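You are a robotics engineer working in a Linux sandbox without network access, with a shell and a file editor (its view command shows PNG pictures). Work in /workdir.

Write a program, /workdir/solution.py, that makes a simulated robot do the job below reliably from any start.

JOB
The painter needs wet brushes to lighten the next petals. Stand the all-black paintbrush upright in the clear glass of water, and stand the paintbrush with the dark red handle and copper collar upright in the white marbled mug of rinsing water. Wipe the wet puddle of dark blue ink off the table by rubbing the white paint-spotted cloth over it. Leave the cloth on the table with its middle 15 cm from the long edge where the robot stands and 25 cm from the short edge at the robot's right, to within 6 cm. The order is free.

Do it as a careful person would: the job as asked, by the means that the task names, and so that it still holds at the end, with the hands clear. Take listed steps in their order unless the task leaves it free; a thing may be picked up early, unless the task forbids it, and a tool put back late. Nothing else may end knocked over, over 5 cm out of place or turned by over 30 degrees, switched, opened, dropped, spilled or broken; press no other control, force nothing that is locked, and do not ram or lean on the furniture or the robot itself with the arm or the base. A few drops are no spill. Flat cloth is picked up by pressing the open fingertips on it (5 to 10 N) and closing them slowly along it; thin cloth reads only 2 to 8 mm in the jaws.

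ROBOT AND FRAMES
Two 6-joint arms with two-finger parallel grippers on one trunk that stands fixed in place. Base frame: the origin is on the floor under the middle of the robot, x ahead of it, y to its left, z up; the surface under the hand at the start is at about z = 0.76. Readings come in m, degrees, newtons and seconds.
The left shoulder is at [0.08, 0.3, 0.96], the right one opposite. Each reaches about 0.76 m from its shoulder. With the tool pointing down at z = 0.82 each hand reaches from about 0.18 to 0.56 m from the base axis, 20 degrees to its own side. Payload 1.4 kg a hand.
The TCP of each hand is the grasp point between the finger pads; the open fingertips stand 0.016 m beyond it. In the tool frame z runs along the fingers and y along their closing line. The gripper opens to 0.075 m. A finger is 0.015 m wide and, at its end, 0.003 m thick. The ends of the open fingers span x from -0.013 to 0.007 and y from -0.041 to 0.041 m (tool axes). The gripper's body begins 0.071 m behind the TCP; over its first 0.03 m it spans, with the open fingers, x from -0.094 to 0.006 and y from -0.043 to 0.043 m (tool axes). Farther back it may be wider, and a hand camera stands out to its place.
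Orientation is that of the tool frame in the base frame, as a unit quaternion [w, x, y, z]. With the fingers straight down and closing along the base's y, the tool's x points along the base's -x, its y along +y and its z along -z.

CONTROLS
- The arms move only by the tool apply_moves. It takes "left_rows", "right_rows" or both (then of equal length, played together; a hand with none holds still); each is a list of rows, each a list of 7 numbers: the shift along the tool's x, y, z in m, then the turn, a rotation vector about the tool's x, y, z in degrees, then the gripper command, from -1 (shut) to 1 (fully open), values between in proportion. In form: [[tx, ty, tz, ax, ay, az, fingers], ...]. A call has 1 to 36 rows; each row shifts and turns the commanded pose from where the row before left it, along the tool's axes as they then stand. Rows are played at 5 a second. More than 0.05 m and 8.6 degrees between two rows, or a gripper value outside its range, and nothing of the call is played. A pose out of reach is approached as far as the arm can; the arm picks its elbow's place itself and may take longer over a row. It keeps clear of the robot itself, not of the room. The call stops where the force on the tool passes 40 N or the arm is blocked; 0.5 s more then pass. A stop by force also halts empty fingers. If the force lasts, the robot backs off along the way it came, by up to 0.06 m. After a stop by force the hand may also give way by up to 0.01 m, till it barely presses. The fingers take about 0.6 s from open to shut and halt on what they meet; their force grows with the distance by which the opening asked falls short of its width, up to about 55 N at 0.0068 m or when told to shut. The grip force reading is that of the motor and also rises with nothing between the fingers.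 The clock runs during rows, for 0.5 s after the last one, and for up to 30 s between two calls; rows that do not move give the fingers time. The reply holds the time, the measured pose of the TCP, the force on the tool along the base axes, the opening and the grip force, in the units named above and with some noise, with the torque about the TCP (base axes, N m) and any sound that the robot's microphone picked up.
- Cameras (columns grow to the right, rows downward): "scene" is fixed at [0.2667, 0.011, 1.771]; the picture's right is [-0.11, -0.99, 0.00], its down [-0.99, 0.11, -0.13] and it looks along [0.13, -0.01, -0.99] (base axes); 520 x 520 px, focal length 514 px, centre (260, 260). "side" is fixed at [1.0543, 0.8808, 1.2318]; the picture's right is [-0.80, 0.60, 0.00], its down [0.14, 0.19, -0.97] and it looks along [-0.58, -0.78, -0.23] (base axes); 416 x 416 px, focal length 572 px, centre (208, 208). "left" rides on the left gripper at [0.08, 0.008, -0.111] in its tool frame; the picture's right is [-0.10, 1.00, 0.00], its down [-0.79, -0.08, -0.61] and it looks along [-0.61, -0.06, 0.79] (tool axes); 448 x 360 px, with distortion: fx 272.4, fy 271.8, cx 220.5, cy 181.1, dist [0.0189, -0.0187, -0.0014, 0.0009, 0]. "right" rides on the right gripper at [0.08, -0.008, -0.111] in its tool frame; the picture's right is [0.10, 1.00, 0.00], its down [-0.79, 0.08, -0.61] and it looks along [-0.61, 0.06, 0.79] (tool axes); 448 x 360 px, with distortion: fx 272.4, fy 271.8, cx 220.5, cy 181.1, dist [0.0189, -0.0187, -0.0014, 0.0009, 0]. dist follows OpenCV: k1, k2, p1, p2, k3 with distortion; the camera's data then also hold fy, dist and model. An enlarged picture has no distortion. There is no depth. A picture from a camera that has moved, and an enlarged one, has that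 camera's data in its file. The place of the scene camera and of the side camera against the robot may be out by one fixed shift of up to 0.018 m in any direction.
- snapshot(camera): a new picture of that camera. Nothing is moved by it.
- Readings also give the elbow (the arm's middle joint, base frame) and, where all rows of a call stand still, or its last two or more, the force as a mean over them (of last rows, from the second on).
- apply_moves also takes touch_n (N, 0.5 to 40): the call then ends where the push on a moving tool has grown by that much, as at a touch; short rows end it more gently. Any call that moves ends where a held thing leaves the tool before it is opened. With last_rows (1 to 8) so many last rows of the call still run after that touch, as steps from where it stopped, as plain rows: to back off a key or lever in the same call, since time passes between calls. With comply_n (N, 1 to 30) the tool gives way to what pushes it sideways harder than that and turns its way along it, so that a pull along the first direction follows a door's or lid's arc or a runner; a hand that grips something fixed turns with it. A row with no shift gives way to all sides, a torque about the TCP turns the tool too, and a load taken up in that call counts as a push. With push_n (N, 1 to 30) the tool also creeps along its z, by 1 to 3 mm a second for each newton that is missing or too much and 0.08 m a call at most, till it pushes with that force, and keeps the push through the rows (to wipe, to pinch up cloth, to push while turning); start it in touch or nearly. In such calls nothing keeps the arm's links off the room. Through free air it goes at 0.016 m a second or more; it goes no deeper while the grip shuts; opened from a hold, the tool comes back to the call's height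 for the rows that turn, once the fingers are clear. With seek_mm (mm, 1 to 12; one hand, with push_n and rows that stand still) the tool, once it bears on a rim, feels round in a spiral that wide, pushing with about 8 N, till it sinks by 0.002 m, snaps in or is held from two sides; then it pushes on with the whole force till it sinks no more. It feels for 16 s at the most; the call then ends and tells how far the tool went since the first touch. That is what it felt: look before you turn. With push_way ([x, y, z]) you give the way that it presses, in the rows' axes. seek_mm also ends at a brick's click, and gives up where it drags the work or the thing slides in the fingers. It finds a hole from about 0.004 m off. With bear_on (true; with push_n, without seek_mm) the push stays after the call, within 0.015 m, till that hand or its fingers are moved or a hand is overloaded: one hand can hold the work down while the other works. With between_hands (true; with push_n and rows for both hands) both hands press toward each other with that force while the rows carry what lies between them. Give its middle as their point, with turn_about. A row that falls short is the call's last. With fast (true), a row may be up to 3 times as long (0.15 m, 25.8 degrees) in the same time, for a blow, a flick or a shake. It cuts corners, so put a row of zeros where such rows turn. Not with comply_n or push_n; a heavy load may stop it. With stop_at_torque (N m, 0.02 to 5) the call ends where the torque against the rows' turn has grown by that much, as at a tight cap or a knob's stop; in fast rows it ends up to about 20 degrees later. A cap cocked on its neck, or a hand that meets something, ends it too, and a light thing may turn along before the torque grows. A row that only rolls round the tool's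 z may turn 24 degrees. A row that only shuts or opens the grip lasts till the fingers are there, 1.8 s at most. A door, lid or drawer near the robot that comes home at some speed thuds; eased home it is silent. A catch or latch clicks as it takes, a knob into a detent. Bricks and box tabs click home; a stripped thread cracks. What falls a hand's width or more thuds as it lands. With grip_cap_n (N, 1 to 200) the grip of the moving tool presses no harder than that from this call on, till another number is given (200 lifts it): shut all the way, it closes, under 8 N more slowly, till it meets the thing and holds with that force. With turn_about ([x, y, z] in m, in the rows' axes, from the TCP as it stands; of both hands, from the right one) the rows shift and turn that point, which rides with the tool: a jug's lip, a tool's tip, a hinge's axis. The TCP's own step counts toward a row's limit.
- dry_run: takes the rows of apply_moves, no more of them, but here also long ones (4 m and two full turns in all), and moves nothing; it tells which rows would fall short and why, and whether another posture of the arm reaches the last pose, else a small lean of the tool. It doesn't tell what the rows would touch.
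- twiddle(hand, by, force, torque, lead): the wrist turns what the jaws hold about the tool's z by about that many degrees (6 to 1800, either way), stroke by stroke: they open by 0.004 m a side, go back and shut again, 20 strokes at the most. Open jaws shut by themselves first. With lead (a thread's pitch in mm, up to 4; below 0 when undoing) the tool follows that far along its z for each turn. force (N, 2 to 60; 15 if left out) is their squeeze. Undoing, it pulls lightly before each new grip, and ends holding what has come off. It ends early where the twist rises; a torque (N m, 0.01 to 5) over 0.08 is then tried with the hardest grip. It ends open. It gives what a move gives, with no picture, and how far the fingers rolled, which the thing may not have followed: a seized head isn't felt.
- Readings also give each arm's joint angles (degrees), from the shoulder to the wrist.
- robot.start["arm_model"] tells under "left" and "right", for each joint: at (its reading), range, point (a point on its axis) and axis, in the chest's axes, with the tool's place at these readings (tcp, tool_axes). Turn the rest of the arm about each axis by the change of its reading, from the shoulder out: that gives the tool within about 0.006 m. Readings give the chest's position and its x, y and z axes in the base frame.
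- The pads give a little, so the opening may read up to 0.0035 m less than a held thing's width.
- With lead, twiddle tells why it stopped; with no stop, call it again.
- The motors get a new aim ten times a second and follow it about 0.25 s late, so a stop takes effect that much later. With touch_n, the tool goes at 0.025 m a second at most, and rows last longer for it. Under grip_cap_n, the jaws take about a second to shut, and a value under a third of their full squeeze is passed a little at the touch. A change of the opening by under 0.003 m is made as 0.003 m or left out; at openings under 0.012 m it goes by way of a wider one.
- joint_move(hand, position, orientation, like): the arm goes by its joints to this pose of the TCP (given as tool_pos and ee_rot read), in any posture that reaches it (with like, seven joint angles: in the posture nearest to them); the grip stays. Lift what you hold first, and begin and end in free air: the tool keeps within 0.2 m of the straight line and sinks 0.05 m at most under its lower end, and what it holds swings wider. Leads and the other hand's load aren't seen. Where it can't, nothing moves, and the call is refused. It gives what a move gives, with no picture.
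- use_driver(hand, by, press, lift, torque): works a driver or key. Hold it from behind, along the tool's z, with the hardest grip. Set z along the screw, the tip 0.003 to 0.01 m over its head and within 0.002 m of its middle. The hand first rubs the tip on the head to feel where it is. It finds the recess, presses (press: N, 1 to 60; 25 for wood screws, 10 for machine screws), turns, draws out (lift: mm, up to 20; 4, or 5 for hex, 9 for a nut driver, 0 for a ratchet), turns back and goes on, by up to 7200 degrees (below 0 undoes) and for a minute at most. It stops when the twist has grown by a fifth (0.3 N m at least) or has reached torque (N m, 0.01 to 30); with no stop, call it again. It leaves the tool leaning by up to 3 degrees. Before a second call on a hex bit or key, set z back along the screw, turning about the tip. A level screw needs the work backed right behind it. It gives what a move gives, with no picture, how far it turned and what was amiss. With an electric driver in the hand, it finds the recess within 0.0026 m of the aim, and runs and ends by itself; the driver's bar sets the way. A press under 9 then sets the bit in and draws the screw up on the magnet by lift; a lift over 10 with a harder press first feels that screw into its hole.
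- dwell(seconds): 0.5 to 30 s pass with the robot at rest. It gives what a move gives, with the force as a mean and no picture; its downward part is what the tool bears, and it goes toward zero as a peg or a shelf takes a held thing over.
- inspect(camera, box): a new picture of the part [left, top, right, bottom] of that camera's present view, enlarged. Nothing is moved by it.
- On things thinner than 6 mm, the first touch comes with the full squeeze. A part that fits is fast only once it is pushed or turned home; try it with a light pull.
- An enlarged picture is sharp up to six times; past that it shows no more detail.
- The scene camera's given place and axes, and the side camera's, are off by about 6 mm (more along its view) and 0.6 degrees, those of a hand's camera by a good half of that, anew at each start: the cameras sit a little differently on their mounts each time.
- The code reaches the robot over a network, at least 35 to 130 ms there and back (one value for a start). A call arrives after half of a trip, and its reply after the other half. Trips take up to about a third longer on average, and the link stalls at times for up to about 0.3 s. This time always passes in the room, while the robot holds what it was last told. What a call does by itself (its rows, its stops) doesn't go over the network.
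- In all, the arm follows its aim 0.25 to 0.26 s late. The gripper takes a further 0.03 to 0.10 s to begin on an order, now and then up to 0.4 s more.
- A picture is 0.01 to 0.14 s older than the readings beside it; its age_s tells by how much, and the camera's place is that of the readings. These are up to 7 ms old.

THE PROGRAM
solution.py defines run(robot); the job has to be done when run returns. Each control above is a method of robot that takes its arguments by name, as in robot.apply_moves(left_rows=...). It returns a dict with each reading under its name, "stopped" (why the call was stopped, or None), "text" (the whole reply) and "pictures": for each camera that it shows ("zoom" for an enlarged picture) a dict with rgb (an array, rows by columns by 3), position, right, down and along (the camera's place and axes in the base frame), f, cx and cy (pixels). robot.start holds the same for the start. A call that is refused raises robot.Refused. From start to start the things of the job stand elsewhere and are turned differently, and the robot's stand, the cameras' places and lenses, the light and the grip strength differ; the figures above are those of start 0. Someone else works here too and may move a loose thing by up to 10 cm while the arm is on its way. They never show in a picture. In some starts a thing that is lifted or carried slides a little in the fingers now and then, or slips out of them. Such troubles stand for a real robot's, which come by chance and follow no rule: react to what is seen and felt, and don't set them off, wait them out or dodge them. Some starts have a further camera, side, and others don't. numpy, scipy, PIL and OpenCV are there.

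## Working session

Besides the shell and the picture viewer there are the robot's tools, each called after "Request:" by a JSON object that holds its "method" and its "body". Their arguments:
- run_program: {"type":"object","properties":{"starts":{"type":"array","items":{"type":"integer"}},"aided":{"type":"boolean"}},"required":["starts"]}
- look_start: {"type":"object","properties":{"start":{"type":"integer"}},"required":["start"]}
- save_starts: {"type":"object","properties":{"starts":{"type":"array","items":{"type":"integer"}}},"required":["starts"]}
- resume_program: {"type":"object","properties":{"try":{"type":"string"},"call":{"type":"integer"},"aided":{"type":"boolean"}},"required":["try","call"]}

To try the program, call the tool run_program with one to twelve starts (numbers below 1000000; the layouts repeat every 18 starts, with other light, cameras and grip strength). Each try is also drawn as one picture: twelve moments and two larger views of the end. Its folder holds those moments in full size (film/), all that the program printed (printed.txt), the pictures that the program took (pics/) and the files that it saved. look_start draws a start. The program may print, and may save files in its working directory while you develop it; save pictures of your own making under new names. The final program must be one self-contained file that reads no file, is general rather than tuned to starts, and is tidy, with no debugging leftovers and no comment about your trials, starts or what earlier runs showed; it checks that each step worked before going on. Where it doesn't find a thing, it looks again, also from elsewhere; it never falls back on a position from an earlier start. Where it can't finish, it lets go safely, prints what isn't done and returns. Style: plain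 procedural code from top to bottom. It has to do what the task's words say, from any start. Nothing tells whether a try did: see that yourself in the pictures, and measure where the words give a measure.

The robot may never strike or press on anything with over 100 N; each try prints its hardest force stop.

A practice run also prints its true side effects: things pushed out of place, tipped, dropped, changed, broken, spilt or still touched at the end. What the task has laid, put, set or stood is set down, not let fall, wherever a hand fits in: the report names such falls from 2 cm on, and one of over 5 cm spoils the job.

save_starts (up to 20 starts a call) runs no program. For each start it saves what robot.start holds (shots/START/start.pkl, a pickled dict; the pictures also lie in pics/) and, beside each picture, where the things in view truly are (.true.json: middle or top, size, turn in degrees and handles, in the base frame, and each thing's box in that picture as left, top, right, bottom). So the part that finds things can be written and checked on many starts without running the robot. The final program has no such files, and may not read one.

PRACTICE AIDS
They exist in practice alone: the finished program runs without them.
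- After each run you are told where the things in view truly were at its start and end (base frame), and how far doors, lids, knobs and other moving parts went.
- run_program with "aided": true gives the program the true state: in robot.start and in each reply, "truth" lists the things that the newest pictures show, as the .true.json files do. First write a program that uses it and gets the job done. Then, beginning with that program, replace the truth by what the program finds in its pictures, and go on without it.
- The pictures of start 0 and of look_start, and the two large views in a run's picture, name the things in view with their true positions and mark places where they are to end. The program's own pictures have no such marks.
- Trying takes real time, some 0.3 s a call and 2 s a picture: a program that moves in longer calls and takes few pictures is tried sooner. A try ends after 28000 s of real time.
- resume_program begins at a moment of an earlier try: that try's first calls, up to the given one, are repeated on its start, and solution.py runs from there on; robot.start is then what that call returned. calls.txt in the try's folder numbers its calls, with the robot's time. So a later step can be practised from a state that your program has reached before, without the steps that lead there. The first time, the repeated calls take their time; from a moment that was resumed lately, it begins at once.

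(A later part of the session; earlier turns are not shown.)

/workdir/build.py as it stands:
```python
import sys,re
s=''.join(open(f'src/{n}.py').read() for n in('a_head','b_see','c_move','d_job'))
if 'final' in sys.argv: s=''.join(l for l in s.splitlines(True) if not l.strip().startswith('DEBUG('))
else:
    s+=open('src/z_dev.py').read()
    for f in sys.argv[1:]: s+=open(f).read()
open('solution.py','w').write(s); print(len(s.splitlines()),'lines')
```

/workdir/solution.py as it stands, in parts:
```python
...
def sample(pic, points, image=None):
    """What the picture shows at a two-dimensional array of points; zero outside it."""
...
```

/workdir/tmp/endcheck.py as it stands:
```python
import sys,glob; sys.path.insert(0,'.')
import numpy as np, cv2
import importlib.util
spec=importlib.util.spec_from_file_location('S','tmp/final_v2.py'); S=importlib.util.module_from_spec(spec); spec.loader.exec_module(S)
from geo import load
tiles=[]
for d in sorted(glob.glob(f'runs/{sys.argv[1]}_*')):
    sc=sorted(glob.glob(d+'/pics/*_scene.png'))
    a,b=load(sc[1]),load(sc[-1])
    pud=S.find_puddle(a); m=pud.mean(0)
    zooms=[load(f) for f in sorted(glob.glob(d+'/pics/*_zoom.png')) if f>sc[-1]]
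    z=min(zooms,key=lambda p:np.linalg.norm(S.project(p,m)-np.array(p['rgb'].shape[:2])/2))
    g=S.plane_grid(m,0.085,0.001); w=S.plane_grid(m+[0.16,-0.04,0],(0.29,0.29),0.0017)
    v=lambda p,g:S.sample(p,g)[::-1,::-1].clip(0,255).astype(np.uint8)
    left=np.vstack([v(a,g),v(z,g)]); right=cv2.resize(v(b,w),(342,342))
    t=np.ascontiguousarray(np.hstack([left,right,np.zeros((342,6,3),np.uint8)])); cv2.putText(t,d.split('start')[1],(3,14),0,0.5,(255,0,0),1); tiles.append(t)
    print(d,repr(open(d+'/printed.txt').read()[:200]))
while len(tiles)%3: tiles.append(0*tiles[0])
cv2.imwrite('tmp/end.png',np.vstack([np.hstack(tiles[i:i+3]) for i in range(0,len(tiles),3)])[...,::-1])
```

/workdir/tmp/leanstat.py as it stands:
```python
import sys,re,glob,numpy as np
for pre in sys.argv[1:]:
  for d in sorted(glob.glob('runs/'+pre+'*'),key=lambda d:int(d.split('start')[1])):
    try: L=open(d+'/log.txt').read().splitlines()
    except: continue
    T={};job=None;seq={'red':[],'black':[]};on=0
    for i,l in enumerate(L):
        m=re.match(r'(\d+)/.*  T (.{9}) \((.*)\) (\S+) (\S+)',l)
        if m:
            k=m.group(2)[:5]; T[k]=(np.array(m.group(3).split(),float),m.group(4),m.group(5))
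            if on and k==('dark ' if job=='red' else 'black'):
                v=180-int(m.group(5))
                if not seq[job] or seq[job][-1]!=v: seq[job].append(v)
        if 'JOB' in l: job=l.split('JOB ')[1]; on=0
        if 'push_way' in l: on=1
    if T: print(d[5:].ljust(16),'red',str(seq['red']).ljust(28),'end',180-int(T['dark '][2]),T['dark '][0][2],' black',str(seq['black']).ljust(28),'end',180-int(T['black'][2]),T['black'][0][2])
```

```bash
cd /workdir && cat tmp/hook_probe.py | cut -c1-160 | head -30; for f in runs/0{05,06,10,11,12,13,14,15,17,19,20,21}_*/solution.py; do echo "$(dirname $f | cut -d/ -f2 | cut -c1-3) $(grep -h -E "^RELEASE_LEAN|^LEAN|  deep = " $f | tr -s ' ' | tr '\n' '|' | cut -c1-260)"; done | sort -u; python3 tmp/leanstat.py 010 011 012 013 014 015 017 2>/dev/null | cut -c1-150
```

```text
def _run(robot):
    import json
    now.update(robot=robot, reply=robot.start, grip={"right": 0, "left": 1}, hold={}, whole={}, scene_shift=np.zeros(3), cups={}, standing={})
    P, R = tool("right")
    reach("right", np.array([0.34, 0.03, 0.85]), tool_down(-10.0))
    P, R = tool("right")
    def ok(goal, Rg):
        spin = Rotation.from_matrix(R.T @ Rg).as_rotvec(degrees=True)
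        via = goal + [0.04, 0, 0.0]
        text = robot.dry_run(right_rows=[[*map(float, R.T @ (via - P)), *map(float, spin), 0], [*map(float, Rg.T @ (goal - via)), 0, 0, 0, 0]])["text"]
        return "every row" in text, text
    out = []
    for y, yaw, pitch, z in itertools.product((-0.1, 0.0, 0.07, 0.12), (-9.0, -30.0), (12, 0, -12, -20, -28), (0.775, 0.80)):
        lo, hi, why = 0.17, 0.33, ""
        for _ in range(6):
            mid = (lo + hi) / 2
            good, text = ok(np.array([mid, y, z]), tool_down(yaw, pitch))
            if good: hi = mid
            else: lo, why = mid, text
        out.append((y, yaw, pitch, z, (lo + hi) / 2, why[30:110]))
    json.dump(out, open("bound.json", "w"))
005 
006 
010 RELEASE_LEAN = 18| deep = at_height(rim, cup["floor"]) - 0.045 * at_height(axis, 0) - foot| deep = at_height(rim, cup["floor"] + 0.012) + 0.045 * at_height(R @ hold["way"], 0) - R @ foot|
011 RELEASE_LEAN = 18| deep = at_height(rim, cup["floor"]) - 0.045 * at_height(axis, 0) - foot| deep = at_height(rim, CUPS[name]["floor"] + 0.012) + 0.045 * at_height(R @ hold["way"], 0) - R @ foot|
012 RELEASE_LEAN = 18| deep = at_height(rim, cup["floor"]) - 0.045 * at_height(axis, 0) - foot| deep = at_height(rim, CUPS[name]["floor"] + 0.012) + 0.045 * at_height(R @ hold["way"], 0) - R @ foot|
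013 RELEASE_LEAN = 18| deep = at_height(rim, cup["floor"]) - 0.045 * at_height(axis, 0) - foot| deep = at_height(rim, CUPS[name]["floor"] + 0.012) + 0.045 * at_height(R @ hold["way"], 0) - R @ foot|
014 RELEASE_LEAN = 18| deep = at_height(rim, cup["floor"]) - 0.045 * at_height(axis, 0) - foot| deep = at_height(rim, CUPS[name]["floor"] + 0.012) + 0.045 * at_height(R @ hold["way"], 0) - R @ foot|
015 RELEASE_LEAN = 18| deep = at_height(rim, cup["floor"]) - 0.045 * at_height(axis, 0) - foot| deep = at_height(rim, CUPS[name]["floor"] + 0.02) + 0.045 * at_height(R @ hold["way"], 0) - R @ foot|
017 RELEASE_LEAN = 15| deep = at_height(rim, cup["floor"]) - 0.045 * at_height(axis, 0) - foot| deep = at_height(rim, CUPS[name]["floor"] + 0.02) + 0.045 * at_height(R @ hold["way"], 0) - R @ foot|
019 RELEASE_LEAN = 12| deep = at_height(rim, cup["floor"]) - 0.045 * at_height(axis, 0) - foot| deep = at_height(rim, CUPS[name]["floor"] + 0.02) + 0.045 * at_height(R @ hold["way"], 0) - R @ foot|
020 RELEASE_LEAN = 12| deep = at_height(rim, cup["floor"]) - 0.045 * at_height(axis, 0) - foot| deep = at_height(rim, CUPS[name]["floor"] + 0.02) + 0.045 * at_height(R @ hold["way"], 0) - R @ foot|
021 RELEASE_LEAN, FOOT_OFFSET = 6, 0.012| deep = at_height(rim, cup["floor"]) + FOOT_OFFSET * heading(facing + sides) - foot| deep = at_height(rim, CUPS[name]["floor"]) + aside - R @ (foot + 0.02 * hold["way"])|
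010_start0       red [20, 32, 33]                 end 33 0.852  black [21, 26, 28, 31, 34, 39]     end 39 0.859
010_start5       red []                           end 91 0.764  black []                           end 90 0.764
011_start1       red [21, 30, 32, 33]             end 33 0.853  black [21, 24, 27, 29, 33, 36, 39] end 39 0.859
011_start2       red [22, 31, 32]                 end 32 0.853  black [18, 25, 27, 29, 32, 36, 39] end 39 0.86
011_start5       red [16, 33]                     end 33 0.852  black [15, 40]                     end 40 0.858
011_start6       red [18, 33]                     end 33 0.852  black []                           end 90 0.764
012_start3       red [19, 28, 31]                 end 31 0.854  black [18, 30, 39]                 end 39 0.859
012_start4       red [15, 32, 35, 39, 34]         end 34 0.852  black [22, 39]                     end 39 0.859
012_start6       red [19, 31, 33]                 end 33 0.852  black [17, 39]                     end 39 0.859
012_start7       red [21, 29, 30, 32, 33]         end 33 0.853  black [15, 40]                     end 40 0.858
012_start8       red [21, 29, 31, 32]             end 32 0.853  black [17, 25, 28, 31, 34, 39]     end 39 0.859
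012_start9       red [25, 29, 30, 32, 34]         end 34 0.852  black [23, 32, 34, 39, 40]         end 40 0.859
013_start4       red []                           end 32 0.854  black []                           end 90 0.764
```

```bash
cd /workdir && python3 tmp/leanstat.py 021 022 023 024 025 026 027 028 2>&1 | cut -c1-170; for f in runs/02{2,3,4,5,6,7,8}_*/solution.py; do echo "$(dirname $f | cut -d/ -f2 | cut -c1-3) $(grep -h -E "^RELEASE_LEAN" $f | tr -s ' ' | tr '\n' '|' | cut -c1-260)"; done | sort -u
```

```text
021_start13      red [7, 34]                      end 34 0.853  black [6, 27, 31, 33, 36, 39]      end 39 0.859
021_start14      red [8, 9, 33]                   end 33 0.853  black [4, 40]                      end 40 0.859
021_start15      red [4, 5, 33]                   end 33 0.853  black [5, 6, 7, 39]                end 39 0.859
021_start999983  red []                           end 91 0.764  black []                           end 90 0.764
028_start15      red [10, 11, 33]                 end 33 0.852  black [9, 39]                      end 39 0.859
028_start271828  red [15, 16, 17, 18, 32, 33]     end 33 0.853  black []                           end 90 0.765
028_start577215  red [17, 18, 33]                 end 33 0.853  black [16, 17, 18, 19, 25, 27, 28, 30, 32, 40] end 40 0.858
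028_start999983  red []                           end 88 0.765  black []                           end 90 0.765
022 RELEASE_LEAN = 12|
023 RELEASE_LEAN = 12|
024 RELEASE_LEAN = 12|
025 RELEASE_LEAN = 12|
026 RELEASE_LEAN = 12|
027 RELEASE_LEAN = 12|
028 RELEASE_LEAN = 12|
```

```bash
cd /workdir && python3 build.py final && awk 'length>120' solution.py; grep -n -E "DEBUG|open\(|truth|start [0-9]" solution.py; python3 -m pyflakes solution.py 2>&1 | head; python3 - <<'E'
import ast,re,random
s=open('solution.py').read(); t=ast.parse(s)
names=[n.name for n in t.body if isinstance(n,(ast.FunctionDef,ast.ClassDef))]+[x.id for n in t.body if isinstance(n,ast.Assign) for tt in n.targets for x in ast.walk(tt) if isinstance(x,ast.Name)]
print('unused:',[n for n in names if len(re.findall(r'\b'+n+r'\b',s))<2])
for f in [n for n in ast.walk(t) if isinstance(n,ast.FunctionDef)]:
    st={x.id for x in ast.walk(f) if isinstance(x,ast.Name) and isinstance(x.ctx,ast.Store)}|{a.arg for a in f.args.args}; ld={x.id for x in ast.walk(f) if isinstance(x,ast.Name) and isinstance(x.ctx,ast.Load)}
    if st-ld-{'_'}: print(f.name,st-ld)
random.seed(6); print([18*random.randrange(6000,55000)+r for r in random.sample(range(18),18)])
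E
cp solution.py tmp/final_v3.py; rm -rf src_v3; cp -r src src_v3; tail -5 solution.py
```

```text
1259 lines
python3.13: No module named pyflakes
unused: []
[335648, 772647, 761066, 933174, 967838, 421235, 889984, 827649, 916873, 211937, 609010, 503862, 217867, 535206, 591591, 403481, 633187, 933304]
        except (Setback, robot.Refused) as trouble:
            print(trouble)
    for job in JOBS:
        if job not in done:
            print("Not done:", JOBS[job])
```

Request:
{"method": "run_program", "body": {"starts": [335648,772647,761066,933174,967838,421235,889984,827649,916873]}}

```text
start 335648: the program ran to its end; ended at 263 s after 138 calls; force stops 0; side effects: none; picture: runs/039_start335648/film.png
truly, at the start (base frame, m): black round brush middle [0.376, 0.12, 0.764], turned -90.0 degrees; water glass middle [0.66, -0.13, 0.806], turned 169.0 degrees; dark red round brush middle [0.421, 0.05, 0.764], turned -90.0 degrees; marbled mug middle [0.604, 0.06, 0.807], turned 23.0 degrees; blotting cloth middle [0.413, -0.222, 0.763], its own corners [[0.321, -0.143, 0.763], [0.334, -0.31, 0.763], [0.5, -0.299, 0.766], [0.488, -0.133, 0.763]], 100% lying open; white table top [0.775, 0.3, 0.76], turned -90.0 degrees; brush tuft middle [0.476, 0.12, 0.764], turned to -0.0 degrees (shut 0.0, open 75.0); blue grey paint pan middle [0.594, 0.25, 0.766], turned -101.0 degrees; burnt sienna paint pan middle [0.601, 0.288, 0.766], turned -101.0 degrees; lamp black paint pan middle [0.587, 0.212, 0.766], turned -101.0 degrees; sap green paint pan middle [0.608, 0.326, 0.766], turned -101.0 degrees; turquoise paint pan middle [0.616, 0.364, 0.766], turned -101.0 degrees; folding palette middle [0.624, 0.303, 0.766], turned -101.0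 degrees; rose paint pan middle [0.632, 0.243, 0.766], turned -101.0 degrees; scarlet paint pan middle [0.64, 0.281, 0.766], turned -101.0 degrees; ultramarine paint pan middle [0.623, 0.401, 0.766], turned -101.0 degrees
truly, at the end (base frame, m): black round brush middle [0.695, -0.138, 0.859], turned 117.0 degrees; water glass middle [0.66, -0.13, 0.806], turned 169.0 degrees; dark red round brush middle [0.607, 0.076, 0.853], turned 123.0 degrees; marbled mug middle [0.604, 0.06, 0.807], turned 23.0 degrees; blotting cloth middle [0.436, -0.194, 0.769], its own corners [[0.37, -0.101, 0.766], [0.371, -0.266, 0.763], [0.523, -0.267, 0.766], [0.473, -0.117, 0.763]], 73% lying open; white table top [0.775, 0.3, 0.76], turned -90.0 degrees
truly, parts that move: brush tuft turns from 0 (shut) to 75 (open) degrees: -0 at the start, -2.1 to -0 on the way, -2.1 at the end; brush tuft turns from 0 (shut) to 75 (open) degrees: 0 at the start, 0 to 0 on the way, 0 at the end; brush tuft turns from 0 (shut) to 75 (open) degrees: -0 at the start, -0 to -0 on the way, -0 at the end; brush tuft turns from 0 (shut) to 75 (open) degrees: -0 at the start, -0 to -0 on the way, -0 at the end; brush tuft turns from 0 (shut) to 75 (open) degrees: -0 at the start, -0 to -0 on the way, -0 at the end; brush tuft turns from 0 (shut) to 75 (open) degrees: -0 at the start, -0 to -0 on the way, -0 at the end; brush tuft turns from 0 (shut) to 75 (open) degrees: 0.1 at the start, 0.1 to 0.1 on the way, 0.1 at the end; brush tuft turns from 0 (shut) to 75 (open) degrees: 0.1 at the start, 0.1 to 0.1 on the way, 0.1 at the end

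start 772647: the program ran to its end; ended at 316 s after 168 calls; force stops 0; side effects: none; picture: runs/039_start772647/film.png
truly, at the start (base frame, m): black round brush middle [0.276, 0.07, 0.764], turned -90.0 degrees; water glass middle [0.523, -0.243, 0.806], turned 90.0 degrees; dark red round brush middle [0.321, 0.0, 0.764], turned -90.0 degrees; marbled mug middle [0.483, 0.067, 0.807], turned -173.0 degrees; blotting cloth middle [0.313, -0.272, 0.763], its own corners [[0.221, -0.193, 0.763], [0.234, -0.36, 0.763], [0.4, -0.349, 0.766], [0.388, -0.183, 0.763]], 100% lying open; white table top [0.675, 0.25, 0.76], turned -90.0 degrees; sap green paint pan middle [0.508, 0.276, 0.766], turned -101.0 degrees; turquoise paint pan middle [0.516, 0.314, 0.766], turned -101.0 degrees; burnt sienna paint pan middle [0.501, 0.238, 0.766], turned -101.0 degrees; ultramarine paint pan middle [0.523, 0.351, 0.766], turned -101.0 degrees; folding palette middle [0.524, 0.253, 0.766], turned -101.0 degrees; blue grey paint pan middle [0.494, 0.2, 0.766], turned -101.0 degrees; orange paint pan middle [0.547, 0.269, 0.766], turned -101.0 degrees; yellow ochre paint pan middle [0.554, 0.306, 0.766], turned -101.0 degrees; scarlet paint pan middle [0.54, 0.231, 0.766], turned -101.0 degrees; lamp black paint pan middle [0.487, 0.162, 0.766], turned -101.0 degrees
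truly, at the end (base frame, m): black round brush middle [0.55, -0.267, 0.859], turned 68.0 degrees; water glass middle [0.523, -0.243, 0.806], turned 90.0 degrees; dark red round brush middle [0.525, 0.063, 0.85], turned 112.0 degrees; marbled mug middle [0.483, 0.067, 0.807], turned -173.0 degrees; blotting cloth middle [0.331, -0.249, 0.769], its own corners [[0.236, -0.192, 0.763], [0.26, -0.322, 0.763], [0.422, -0.31, 0.765], [0.389, -0.171, 0.763]], 79% lying open; white table top [0.675, 0.25, 0.76], turned -90.0 degrees; eraser middle [0.53, 0.52, 0.766], turned -20.0 degrees; ultramarine paint pan middle [0.523, 0.351, 0.766], turned -101.0 degrees
truly, parts that move: brush tuft turns from 0 (shut) to 75 (open) degrees: 0 at the start, -0.3 to 0 on the way, -0.1 at the end; brush tuft turns from 0 (shut) to 75 (open) degrees: -0 at the start, -0 to -0 on the way, -0 at the end; brush tuft turns from 0 (shut) to 75 (open) degrees: 0 at the start, 0 to 0 on the way, 0 at the end; brush tuft turns from 0 (shut) to 75 (open) degrees: 0 at the start, 0 to 0 on the way, 0 at the end; brush tuft turns from 0 (shut) to 75 (open) degrees: 0 at the start, 0 to 0 on the way, 0 at the end; brush tuft turns from 0 (shut) to 75 (open) degrees: -0 at the start, -0 to -0 on the way, -0 at the end; brush tuft turns from 0 (shut) to 75 (open) degrees: 0 at the start, 0 to 0 on the way, 0 at the end; brush tuft turns from 0 (shut) to 75 (open) degrees: 0 at the start, 0 to 0 on the way, 0 at the end

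start 761066: the program ran to its end; ended at 292 s after 154 calls; force stops 0; side effects: none; picture: runs/039_start761066/film.png
truly, at the start (base frame, m): black round brush middle [0.326, 0.12, 0.764], turned -90.0 degrees; water glass middle [0.594, -0.149, 0.806], turned -28.0 degrees; dark red round brush middle [0.371, 0.05, 0.764], turned -90.0 degrees; marbled mug middle [0.602, -0.007, 0.807], turned -104.0 degrees; blotting cloth middle [0.363, -0.222, 0.763], its own corners [[0.271, -0.143, 0.763], [0.284, -0.31, 0.763], [0.45, -0.299, 0.766], [0.438, -0.133, 0.763]], 100% lying open; white table top [0.725, 0.3, 0.76], turned -90.0 degrees; burnt sienna paint pan middle [0.551, 0.288, 0.766], turned -101.0 degrees; blue grey paint pan middle [0.544, 0.25, 0.766], turned -101.0 degrees; sap green paint pan middle [0.558, 0.326, 0.766], turned -101.0 degrees; lamp black paint pan middle [0.537, 0.212, 0.766], turned -101.0 degrees; folding palette middle [0.574, 0.303, 0.766], turned -101.0 degrees; turquoise paint pan middle [0.566, 0.364, 0.766], turned -101.0 degrees; brush tuft middle [0.426, 0.12, 0.764], turned to -0.0 degrees (shut 0.0, open 75.0); scarlet paint pan middle [0.59, 0.281, 0.766], turned -101.0 degrees; rose paint pan middle [0.582, 0.243, 0.766], turned -101.0 degrees; orange paint pan middle [0.597, 0.319, 0.766], turned -101.0 degrees
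truly, at the end (base frame, m): black round brush middle [0.593, -0.185, 0.86], turned 130.0 degrees; water glass middle [0.594, -0.149, 0.806], turned -28.0 degrees; dark red round brush middle [0.634, 0.002, 0.854], turned 107.0 degrees; marbled mug middle [0.602, -0.007, 0.807], turned -104.0 degrees; blotting cloth middle [0.372, -0.196, 0.769], its own corners [[0.277, -0.205, 0.772], [0.3, -0.259, 0.763], [0.465, -0.244, 0.766], [0.387, -0.114, 0.763]], 66% lying open; white table top [0.725, 0.3, 0.76], turned -90.0 degrees; eraser middle [0.58, 0.57, 0.766], turned -20.0 degrees
truly, parts that move: brush tuft turns from 0 (shut) to 75 (open) degrees: -0 at the start, -0 to -0 on the way, -0 at the end; brush tuft turns from 0 (shut) to 75 (open) degrees: 0 at the start, 0 to 0 on the way, 0 at the end; brush tuft turns from 0 (shut) to 75 (open) degrees: -0 at the start, -0 to -0 on the way, -0 at the end; brush tuft turns from 0 (shut) to 75 (open) degrees: 0.1 at the start, 0.1 to 0.1 on the way, 0.1 at the end; brush tuft turns from 0 (shut) to 75 (open) degrees: -0 at the start, -0 to -0 on the way, -0 at the end; brush tuft turns from 0 (shut) to 75 (open) degrees: -0 at the start, -0 to -0 on the way, -0 at the end; brush tuft turns from 0 (shut) to 75 (open) degrees: -0 at the start, -0 to -0 on the way, -0 at the end; brush tuft turns from 0 (shut) to 75 (open) degrees: -0 at the start, -0 to -0 on the way, -0 at the end
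the jaws didn't close on the red brush

start 933174: the program ran to its end; ended at 242 s after 134 calls; force stops 0; side effects: none; picture: runs/039_start933174/film.png
truly, at the start (base frame, m): black round brush middle [0.326, 0.07, 0.764], turned -90.0 degrees; water glass middle [0.592, -0.152, 0.806], turned -117.0 degrees; dark red round brush middle [0.371, 0.0, 0.764], turned -90.0 degrees; marbled mug middle [0.533, 0.047, 0.807], turned -2.0 degrees; blotting cloth middle [0.363, -0.272, 0.763], its own corners [[0.271, -0.193, 0.763], [0.284, -0.36, 0.763], [0.45, -0.349, 0.766], [0.438, -0.183, 0.763]], 100% lying open; sap green paint pan middle [0.558, 0.276, 0.766], turned -101.0 degrees; burnt sienna paint pan middle [0.551, 0.238, 0.766], turned -101.0 degrees; turquoise paint pan middle [0.566, 0.314, 0.766], turned -101.0 degrees; blue grey paint pan middle [0.544, 0.2, 0.766], turned -101.0 degrees; ultramarine paint pan middle [0.573, 0.351, 0.766], turned -101.0 degrees; folding palette middle [0.574, 0.253, 0.766], turned -101.0 degrees; lamp black paint pan middle [0.537, 0.162, 0.766], turned -101.0 degrees; orange paint pan middle [0.597, 0.269, 0.766], turned -101.0 degrees; scarlet paint pan middle [0.59, 0.231, 0.766], turned -101.0 degrees; yellow ochre paint pan middle [0.604, 0.306, 0.766], turned -101.0 degrees; rose paint pan middle [0.582, 0.193, 0.766], turned -101.0 degrees
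truly, at the end (base frame, m): black round brush middle [0.574, -0.183, 0.858], turned 145.0 degrees; water glass middle [0.592, -0.152, 0.806], turned -117.0 degrees; dark red round brush middle [0.537, 0.066, 0.852], turned 130.0 degrees; marbled mug middle [0.533, 0.047, 0.807], turned -2.0 degrees; blotting cloth middle [0.378, -0.247, 0.769], its own corners [[0.275, -0.191, 0.767], [0.313, -0.302, 0.763], [0.466, -0.322, 0.766], [0.43, -0.17, 0.763]], 75% lying open; eraser middle [0.58, 0.52, 0.766], turned -20.0 degrees
truly, parts that move: brush tuft turns from 0 (shut) to 75 (open) degrees: -0 at the start, -0.1 to 47 on the way, 0.2 at the end; brush tuft turns from 0 (shut) to 75 (open) degrees: 0 at the start, 0 to 0 on the way, 0 at the end; brush tuft turns from 0 (shut) to 75 (open) degrees: -0 at the start, -0 to -0 on the way, -0 at the end; brush tuft turns from 0 (shut) to 75 (open) degrees: 0 at the start, 0 to 0 on the way, 0 at the end; brush tuft turns from 0 (shut) to 75 (open) degrees: 0 at the start, 0 to 0 on the way, 0 at the end; brush tuft turns from 0 (shut) to 75 (open) degrees: 0 at the start, 0 to 0 on the way, 0 at the end; brush tuft turns from 0 (shut) to 75 (open) degrees: -0 at the start, -0 to -0 on the way, -0 at the end; brush tuft turns from 0 (shut) to 75 (open) degrees: -0 at the start, -0 to -0 on the way, -0 at the end

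start 967838: the program ran to its end; ended at 242 s after 132 calls; force stops 0; side effects: none; picture: runs/039_start967838/film.png
truly, at the start (base frame, m): black round brush middle [0.326, 0.12, 0.764], turned -90.0 degrees; water glass middle [0.668, -0.065, 0.806], turned -85.0 degrees; dark red round brush middle [0.371, 0.05, 0.764], turned -90.0 degrees; marbled mug middle [0.555, 0.07, 0.807], turned -39.0 degrees; blotting cloth middle [0.363, -0.222, 0.763], its own corners [[0.271, -0.143, 0.763], [0.284, -0.31, 0.763], [0.45, -0.299, 0.766], [0.438, -0.133, 0.763]], 100% lying open; white table top [0.725, 0.3, 0.76], turned -90.0 degrees; burnt sienna paint pan middle [0.551, 0.288, 0.766], turned -101.0 degrees; blue grey paint pan middle [0.544, 0.25, 0.766], turned -101.0 degrees; sap green paint pan middle [0.558, 0.326, 0.766], turned -101.0 degrees; lamp black paint pan middle [0.537, 0.212, 0.766], turned -101.0 degrees; folding palette middle [0.574, 0.303, 0.766], turned -101.0 degrees; turquoise paint pan middle [0.566, 0.364, 0.766], turned -101.0 degrees; brush tuft middle [0.426, 0.12, 0.764], turned to -0.0 degrees (shut 0.0, open 75.0); scarlet paint pan middle [0.59, 0.281, 0.766], turned -101.0 degrees; rose paint pan middle [0.582, 0.243, 0.766], turned -101.0 degrees; orange paint pan middle [0.597, 0.319, 0.766], turned -101.0 degrees
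truly, at the end (base frame, m): black round brush middle [0.704, -0.06, 0.859], turned 95.0 degrees; water glass middle [0.668, -0.063, 0.806], turned -84.0 degrees; dark red round brush middle [0.553, 0.106, 0.852], turned 130.0 degrees; marbled mug middle [0.555, 0.07, 0.807], turned -39.0 degrees; blotting cloth middle [0.377, -0.202, 0.768], its own corners [[0.297, -0.117, 0.77], [0.313, -0.279, 0.763], [0.473, -0.268, 0.764], [0.422, -0.127, 0.763]], 79% lying open; white table top [0.725, 0.3, 0.76], turned -90.0 degrees; eraser middle [0.58, 0.57, 0.766], turned -20.0 degrees; graphite pencil middle [0.59, 0.645, 0.764], turned 4.0 degrees; ultramarine paint pan middle [0.573, 0.401, 0.766], turned -101.0 degrees
truly, parts that move: brush tuft turns from 0 (shut) to 75 (open) degrees: -0 at the start, -0 to -0 on the way, -0 at the end; brush tuft turns from 0 (shut) to 75 (open) degrees: 0 at the start, 0 to 0 on the way, 0 at the end; brush tuft turns from 0 (shut) to 75 (open) degrees: -0 at the start, -0 to -0 on the way, -0 at the end; brush tuft turns from 0 (shut) to 75 (open) degrees: 0 at the start, 0 to 0 on the way, 0 at the end; brush tuft turns from 0 (shut) to 75 (open) degrees: -0 at the start, -0 to -0 on the way, -0 at the end; brush tuft turns from 0 (shut) to 75 (open) degrees: 0.1 at the start, 0.1 to 0.1 on the way, 0.1 at the end; brush tuft turns from 0 (shut) to 75 (open) degrees: 0.1 at the start, 0.1 to 0.1 on the way, 0.1 at the end; brush tuft turns from 0 (shut) to 75 (open) degrees: 0.1 at the start, 0.1 to 0.1 on the way, 0.1 at the end

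start 421235: the program ran to its end; ended at 271 s after 129 calls; force stops 0; side effects: none; picture: runs/039_start421235/film.png
truly, at the start (base frame, m): black round brush middle [0.376, 0.12, 0.764], turned -90.0 degrees; water glass middle [0.544, -0.072, 0.806], turned 112.0 degrees; dark red round brush middle [0.421, 0.05, 0.764], turned -90.0 degrees; marbled mug middle [0.623, 0.042, 0.807], turned 179.0 degrees; blotting cloth middle [0.413, -0.222, 0.763], its own corners [[0.321, -0.143, 0.763], [0.334, -0.31, 0.763], [0.5, -0.299, 0.766], [0.488, -0.133, 0.763]], 100% lying open; white table top [0.775, 0.3, 0.76], turned -90.0 degrees; brush tuft middle [0.476, 0.12, 0.764], turned to -0.0 degrees (shut 0.0, open 75.0); blue grey paint pan middle [0.594, 0.25, 0.766], turned -101.0 degrees; burnt sienna paint pan middle [0.601, 0.288, 0.766], turned -101.0 degrees; lamp black paint pan middle [0.587, 0.212, 0.766], turned -101.0 degrees; sap green paint pan middle [0.608, 0.326, 0.766], turned -101.0 degrees; turquoise paint pan middle [0.616, 0.364, 0.766], turned -101.0 degrees; folding palette middle [0.624, 0.303, 0.766], turned -101.0 degrees; rose paint pan middle [0.632, 0.243, 0.766], turned -101.0 degrees; scarlet paint pan middle [0.64, 0.281, 0.766], turned -101.0 degrees; violet paint pan middle [0.625, 0.205, 0.766], turned -101.0 degrees
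truly, at the end (base frame, m): black round brush middle [0.532, -0.106, 0.859], turned 166.0 degrees; water glass middle [0.544, -0.072, 0.806], turned 112.0 degrees; dark red round brush middle [0.648, 0.068, 0.853], turned 123.0 degrees; marbled mug middle [0.623, 0.042, 0.807], turned 179.0 degrees; blotting cloth middle [0.419, -0.206, 0.767], its own corners [[0.338, -0.121, 0.763], [0.345, -0.286, 0.763], [0.509, -0.277, 0.766], [0.476, -0.128, 0.763]], 89% lying open; white table top [0.775, 0.3, 0.76], turned -90.0 degrees
truly, parts that move: brush tuft turns from 0 (shut) to 75 (open) degrees: -0 at the start, -0 to 0.4 on the way, 0.4 at the end; brush tuft turns from 0 (shut) to 75 (open) degrees: 0 at the start, 0 to 0 on the way, 0 at the end; brush tuft turns from 0 (shut) to 75 (open) degrees: -0 at the start, -0 to -0 on the way, -0 at the end; brush tuft turns from 0 (shut) to 75 (open) degrees: 0.1 at the start, 0.1 to 0.1 on the way, 0.1 at the end; brush tuft turns from 0 (shut) to 75 (open) degrees: 0.1 at the start, 0.1 to 0.1 on the way, 0.1 at the end; brush tuft turns from 0 (shut) to 75 (open) degrees: 0.1 at the start, 0.1 to 0.1 on the way, 0.1 at the end; brush tuft turns from 0 (shut) to 75 (open) degrees: 0.1 at the start, 0.1 to 0.1 on the way, 0.1 at the end; brush tuft turns from 0 (shut) to 75 (open) degrees: 0.1 at the start, 0.1 to 0.1 on the way, 0.1 at the end

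start 889984: the program ran to its end; ended at 265 s after 129 calls; force stops 0; side effects: none; picture: runs/039_start889984/film.png
truly, at the start (base frame, m): black round brush middle [0.376, 0.12, 0.764], turned -90.0 degrees; water glass middle [0.565, -0.204, 0.806], turned -152.0 degrees; dark red round brush middle [0.421, 0.05, 0.764], turned -90.0 degrees; marbled mug middle [0.73, -0.052, 0.807], turned -33.0 degrees; blotting cloth middle [0.413, -0.222, 0.763], its own corners [[0.321, -0.143, 0.763], [0.334, -0.31, 0.763], [0.5, -0.299, 0.766], [0.488, -0.133, 0.763]], 100% lying open; white table top [0.775, 0.3, 0.76], turned -90.0 degrees; brush tuft middle [0.476, 0.12, 0.764], turned to -0.0 degrees (shut 0.0, open 75.0); blue grey paint pan middle [0.594, 0.25, 0.766], turned -101.0 degrees; burnt sienna paint pan middle [0.601, 0.288, 0.766], turned -101.0 degrees; lamp black paint pan middle [0.587, 0.212, 0.766], turned -101.0 degrees; sap green paint pan middle [0.608, 0.326, 0.766], turned -101.0 degrees; turquoise paint pan middle [0.616, 0.364, 0.766], turned -101.0 degrees; folding palette middle [0.624, 0.303, 0.766], turned -101.0 degrees; rose paint pan middle [0.632, 0.243, 0.766], turned -101.0 degrees; scarlet paint pan middle [0.64, 0.281, 0.766], turned -101.0 degrees; violet paint pan middle [0.625, 0.205, 0.766], turned -101.0 degrees
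truly, at the end (base frame, m): black round brush middle [0.598, -0.218, 0.858], turned 107.0 degrees; water glass middle [0.565, -0.204, 0.806], turned -152.0 degrees; dark red round brush middle [0.713, -0.016, 0.852], turned 108.0 degrees; marbled mug middle [0.73, -0.052, 0.807], turned -32.0 degrees; blotting cloth middle [0.425, -0.203, 0.764], its own corners [[0.342, -0.12, 0.763], [0.346, -0.286, 0.763], [0.512, -0.278, 0.766], [0.485, -0.117, 0.763]], 96% lying open; white table top [0.775, 0.3, 0.76], turned -90.0 degrees
truly, parts that move: brush tuft turns from 0 (shut) to 75 (open) degrees: -0 at the start, -0 to -0 on the way, -0 at the end; brush tuft turns from 0 (shut) to 75 (open) degrees: 0 at the start, 0 to 0 on the way, 0 at the end; brush tuft turns from 0 (shut) to 75 (open) degrees: -0 at the start, -0 to -0 on the way, -0 at the end; brush tuft turns from 0 (shut) to 75 (open) degrees: 0.6 at the start, 0.6 to 0.6 on the way, 0.6 at the end; brush tuft turns from 0 (shut) to 75 (open) degrees: -0 at the start, -0 to -0 on the way, -0 at the end; brush tuft turns from 0 (shut) to 75 (open) degrees: -0 at the start, -0 to -0 on the way, -0 at the end; brush tuft turns from 0 (shut) to 75 (open) degrees: 0.1 at the start, 0.1 to 0.1 on the way, 0.1 at the end; brush tuft turns from 0 (shut) to 75 (open) degrees: 0.1 at the start, 0.1 to 0.1 on the way, 0.1 at the end

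start 827649: the program ran to its end; ended at 242 s after 140 calls; force stops 0; side effects: none; picture: runs/039_start827649/film.png
truly, at the start (base frame, m): black round brush middle [0.326, 0.12, 0.764], turned -90.0 degrees; water glass middle [0.51, -0.13, 0.806], turned -175.0 degrees; dark red round brush middle [0.371, 0.05, 0.764], turned -90.0 degrees; marbled mug middle [0.597, 0.097, 0.807], turned 88.0 degrees; blotting cloth middle [0.363, -0.222, 0.763], its own corners [[0.271, -0.143, 0.763], [0.284, -0.31, 0.763], [0.45, -0.299, 0.766], [0.438, -0.133, 0.763]], 100% lying open; white table top [0.725, 0.3, 0.76], turned -90.0 degrees; burnt sienna paint pan middle [0.551, 0.288, 0.766], turned -101.0 degrees; blue grey paint pan middle [0.544, 0.25, 0.766], turned -101.0 degrees; sap green paint pan middle [0.558, 0.326, 0.766], turned -101.0 degrees; lamp black paint pan middle [0.537, 0.212, 0.766], turned -101.0 degrees; folding palette middle [0.574, 0.303, 0.766], turned -101.0 degrees; turquoise paint pan middle [0.566, 0.364, 0.766], turned -101.0 degrees; brush tuft middle [0.426, 0.12, 0.764], turned to -0.0 degrees (shut 0.0, open 75.0); scarlet paint pan middle [0.59, 0.281, 0.766], turned -101.0 degrees; rose paint pan middle [0.582, 0.243, 0.766], turned -101.0 degrees; orange paint pan middle [0.597, 0.319, 0.766], turned -101.0 degrees
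truly, at the end (base frame, m): black round brush middle [0.536, -0.156, 0.859], turned 135.0 degrees; water glass middle [0.51, -0.13, 0.806], turned -175.0 degrees; dark red round brush middle [0.625, 0.081, 0.853], turned 106.0 degrees; marbled mug middle [0.597, 0.097, 0.807], turned 88.0 degrees; blotting cloth middle [0.381, -0.198, 0.766], its own corners [[0.308, -0.109, 0.763], [0.301, -0.276, 0.763], [0.467, -0.274, 0.766], [0.434, -0.112, 0.763]], 92% lying open; white table top [0.725, 0.3, 0.76], turned -90.0 degrees; eraser middle [0.58, 0.57, 0.766], turned -20.0 degrees
truly, parts that move: brush tuft turns from 0 (shut) to 75 (open) degrees: -0 at the start, -0 to -0 on the way, -0 at the end; brush tuft turns from 0 (shut) to 75 (open) degrees: 0 at the start, 0 to 0 on the way, 0 at the end; brush tuft turns from 0 (shut) to 75 (open) degrees: -0 at the start, -0 to -0 on the way, -0 at the end; brush tuft turns from 0 (shut) to 75 (open) degrees: -0 at the start, -0 to -0 on the way, 0 at the end; brush tuft turns from 0 (shut) to 75 (open) degrees: -0 at the start, -0 to -0 on the way, -0 at the end; brush tuft turns from 0 (shut) to 75 (open) degrees: -0.1 at the start, -0.1 to -0.1 on the way, -0.1 at the end; brush tuft turns from 0 (shut) to 75 (open) degrees: -0.1 at the start, -0.1 to -0.1 on the way, -0.1 at the end; brush tuft turns from 0 (shut) to 75 (open) degrees: 0.6 at the start, 0.6 to 0.6 on the way, 0.6 at the end

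start 916873: the program ran to its end; ended at 247 s after 129 calls; force stops 0; side effects: none; picture: runs/039_start916873/film.png
truly, at the start (base frame, m): black round brush middle [0.326, 0.17, 0.764], turned -90.0 degrees; water glass middle [0.681, -0.044, 0.806], turned 174.0 degrees; dark red round brush middle [0.371, 0.1, 0.764], turned -90.0 degrees; marbled mug middle [0.554, 0.052, 0.807], turned 10.0 degrees; blotting cloth middle [0.363, -0.172, 0.763], its own corners [[0.271, -0.093, 0.763], [0.284, -0.26, 0.763], [0.45, -0.249, 0.766], [0.438, -0.083, 0.763]], 100% lying open; brush tuft middle [0.426, 0.17, 0.764], turned to -0.0 degrees (shut 0.0, open 75.0); lamp black paint pan middle [0.537, 0.262, 0.766], turned -101.0 degrees; blue grey paint pan middle [0.544, 0.3, 0.766], turned -101.0 degrees; burnt sienna paint pan middle [0.551, 0.338, 0.766], turned -101.0 degrees; sap green paint pan middle [0.558, 0.376, 0.766], turned -101.0 degrees; violet paint pan middle [0.575, 0.255, 0.766], turned -101.0 degrees; rose paint pan middle [0.582, 0.293, 0.766], turned -101.0 degrees; folding palette middle [0.574, 0.353, 0.766], turned -101.0 degrees; scarlet paint pan middle [0.59, 0.331, 0.766], turned -101.0 degrees; orange paint pan middle [0.597, 0.369, 0.766], turned -101.0 degrees; brush tuft middle [0.466, 0.1, 0.765], turned to 0.0 degrees (shut 0.0, open 75.0)
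truly, at the end (base frame, m): black round brush middle [0.717, -0.059, 0.859], turned 106.0 degrees; water glass middle [0.683, -0.048, 0.806], turned 175.0 degrees; dark red round brush middle [0.56, 0.067, 0.853], turned 136.0 degrees; marbled mug middle [0.554, 0.052, 0.807], turned 10.0 degrees; blotting cloth middle [0.378, -0.143, 0.769], its own corners [[0.318, -0.045, 0.77], [0.305, -0.207, 0.763], [0.469, -0.215, 0.764], [0.397, -0.073, 0.763]], 72% lying open; ultramarine paint pan middle [0.573, 0.451, 0.766], turned -101.0 degrees; turquoise paint pan middle [0.566, 0.414, 0.766], turned -101.0 degrees
truly, parts that move: brush tuft turns from 0 (shut) to 75 (open) degrees: -0 at the start, -0 to -0 on the way, -0 at the end; brush tuft turns from 0 (shut) to 75 (open) degrees: 0 at the start, 0 to 0 on the way, 0 at the end; brush tuft turns from 0 (shut) to 75 (open) degrees: 0 at the start, 0 to 0 on the way, 0 at the end; brush tuft turns from 0 (shut) to 75 (open) degrees: -0 at the start, -0 to -0 on the way, -0 at the end; brush tuft turns from 0 (shut) to 75 (open) degrees: 0 at the start, 0 to 0 on the way, 0 at the end; brush tuft turns from 0 (shut) to 75 (open) degrees: -0 at the start, -0 to -0 on the way, -0 at the end; brush tuft turns from 0 (shut) to 75 (open) degrees: -0 at the start, -0 to -0 on the way, -0 at the end; brush tuft turns from 0 (shut) to 75 (open) degrees: -0 at the start, -0 to -0 on the way, -0 at the end
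```

```bash
cd /workdir && python3 tmp/endcheck.py 039; cp -r runs/039_start761066 keep/x039_761066; sed -n 14,48p runs/039_start761066/calls.txt | cut -c1-200; ls runs/039_start761066/pics | grep png | tr '\n' ' '
```

```text
runs/039_start335648 ''
runs/039_start421235 ''
runs/039_start761066 "the jaws didn't close on the red brush\n"
runs/039_start772647 ''
runs/039_start827649 ''
runs/039_start889984 ''
runs/039_start916873 ''
runs/039_start933174 ''
runs/039_start967838 ''
14 31.0 s apply_moves
15 31.1 s snapshot
16 34.1 s dwell
17 34.3 s snapshot
18 36.5 s inspect
19 36.6 s inspect
20 45.4 s apply_moves
21 47.7 s apply_moves
22 47.8 s snapshot
23 49.1 s apply_moves
24 49.2 s snapshot
25 50.0 s apply_moves
26 53.5 s apply_moves
27 57.9 s apply_moves
28 59.1 s apply_moves
29 60.3 s dwell
30 61.7 s apply_moves
31 63.3 s apply_moves
32 71.2 s apply_moves
33 73.5 s apply_moves
34 73.6 s snapshot
35 75.9 s inspect
36 76.1 s inspect
37 85.0 s apply_moves
38 87.4 s apply_moves
39 87.5 s snapshot
40 88.8 s apply_moves
41 88.9 s snapshot
42 89.8 s apply_moves
43 93.2 s apply_moves
44 97.4 s apply_moves
45 99.2 s apply_moves
46 100.8 s apply_moves
47 101.7 s apply_moves
48 109.2 s apply_moves
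000_left.png 000_right.png 000_scene.png 000_side.png 010_scene.png 013_right.png 019_scene.png 021_scene.png 022_zoom.png 023_zoom.png 027_right.png 029_right.png 042_scene.png 043_zoom.png 044_zoom.png 048_right.png 050_right.png 062_zoom.png 065_zoom.png 070_zoom.png 090_scene.png 091_zoom.png 092_zoom.png 093_zoom.png 094_zoom.png 095_zoom.png 096_zoom.png 097_zoom.png 098_zoom.png 099_zoom.png 103_zoom.png 128_scene.png 129_zoom.png 130_zoom.png 134_right.png 136_right.png 145_zoom.png 150_zoom.png 153_zoom.png 168_scene.png 169_zoom.png 170_zoom.png 171_zoom.png 172_zoom.png 173_zoom.png 174_zoom.png 175_zoom.png 176_zoom.png 177_zoom.png 178_zoom.png 179_zoom.png 
```

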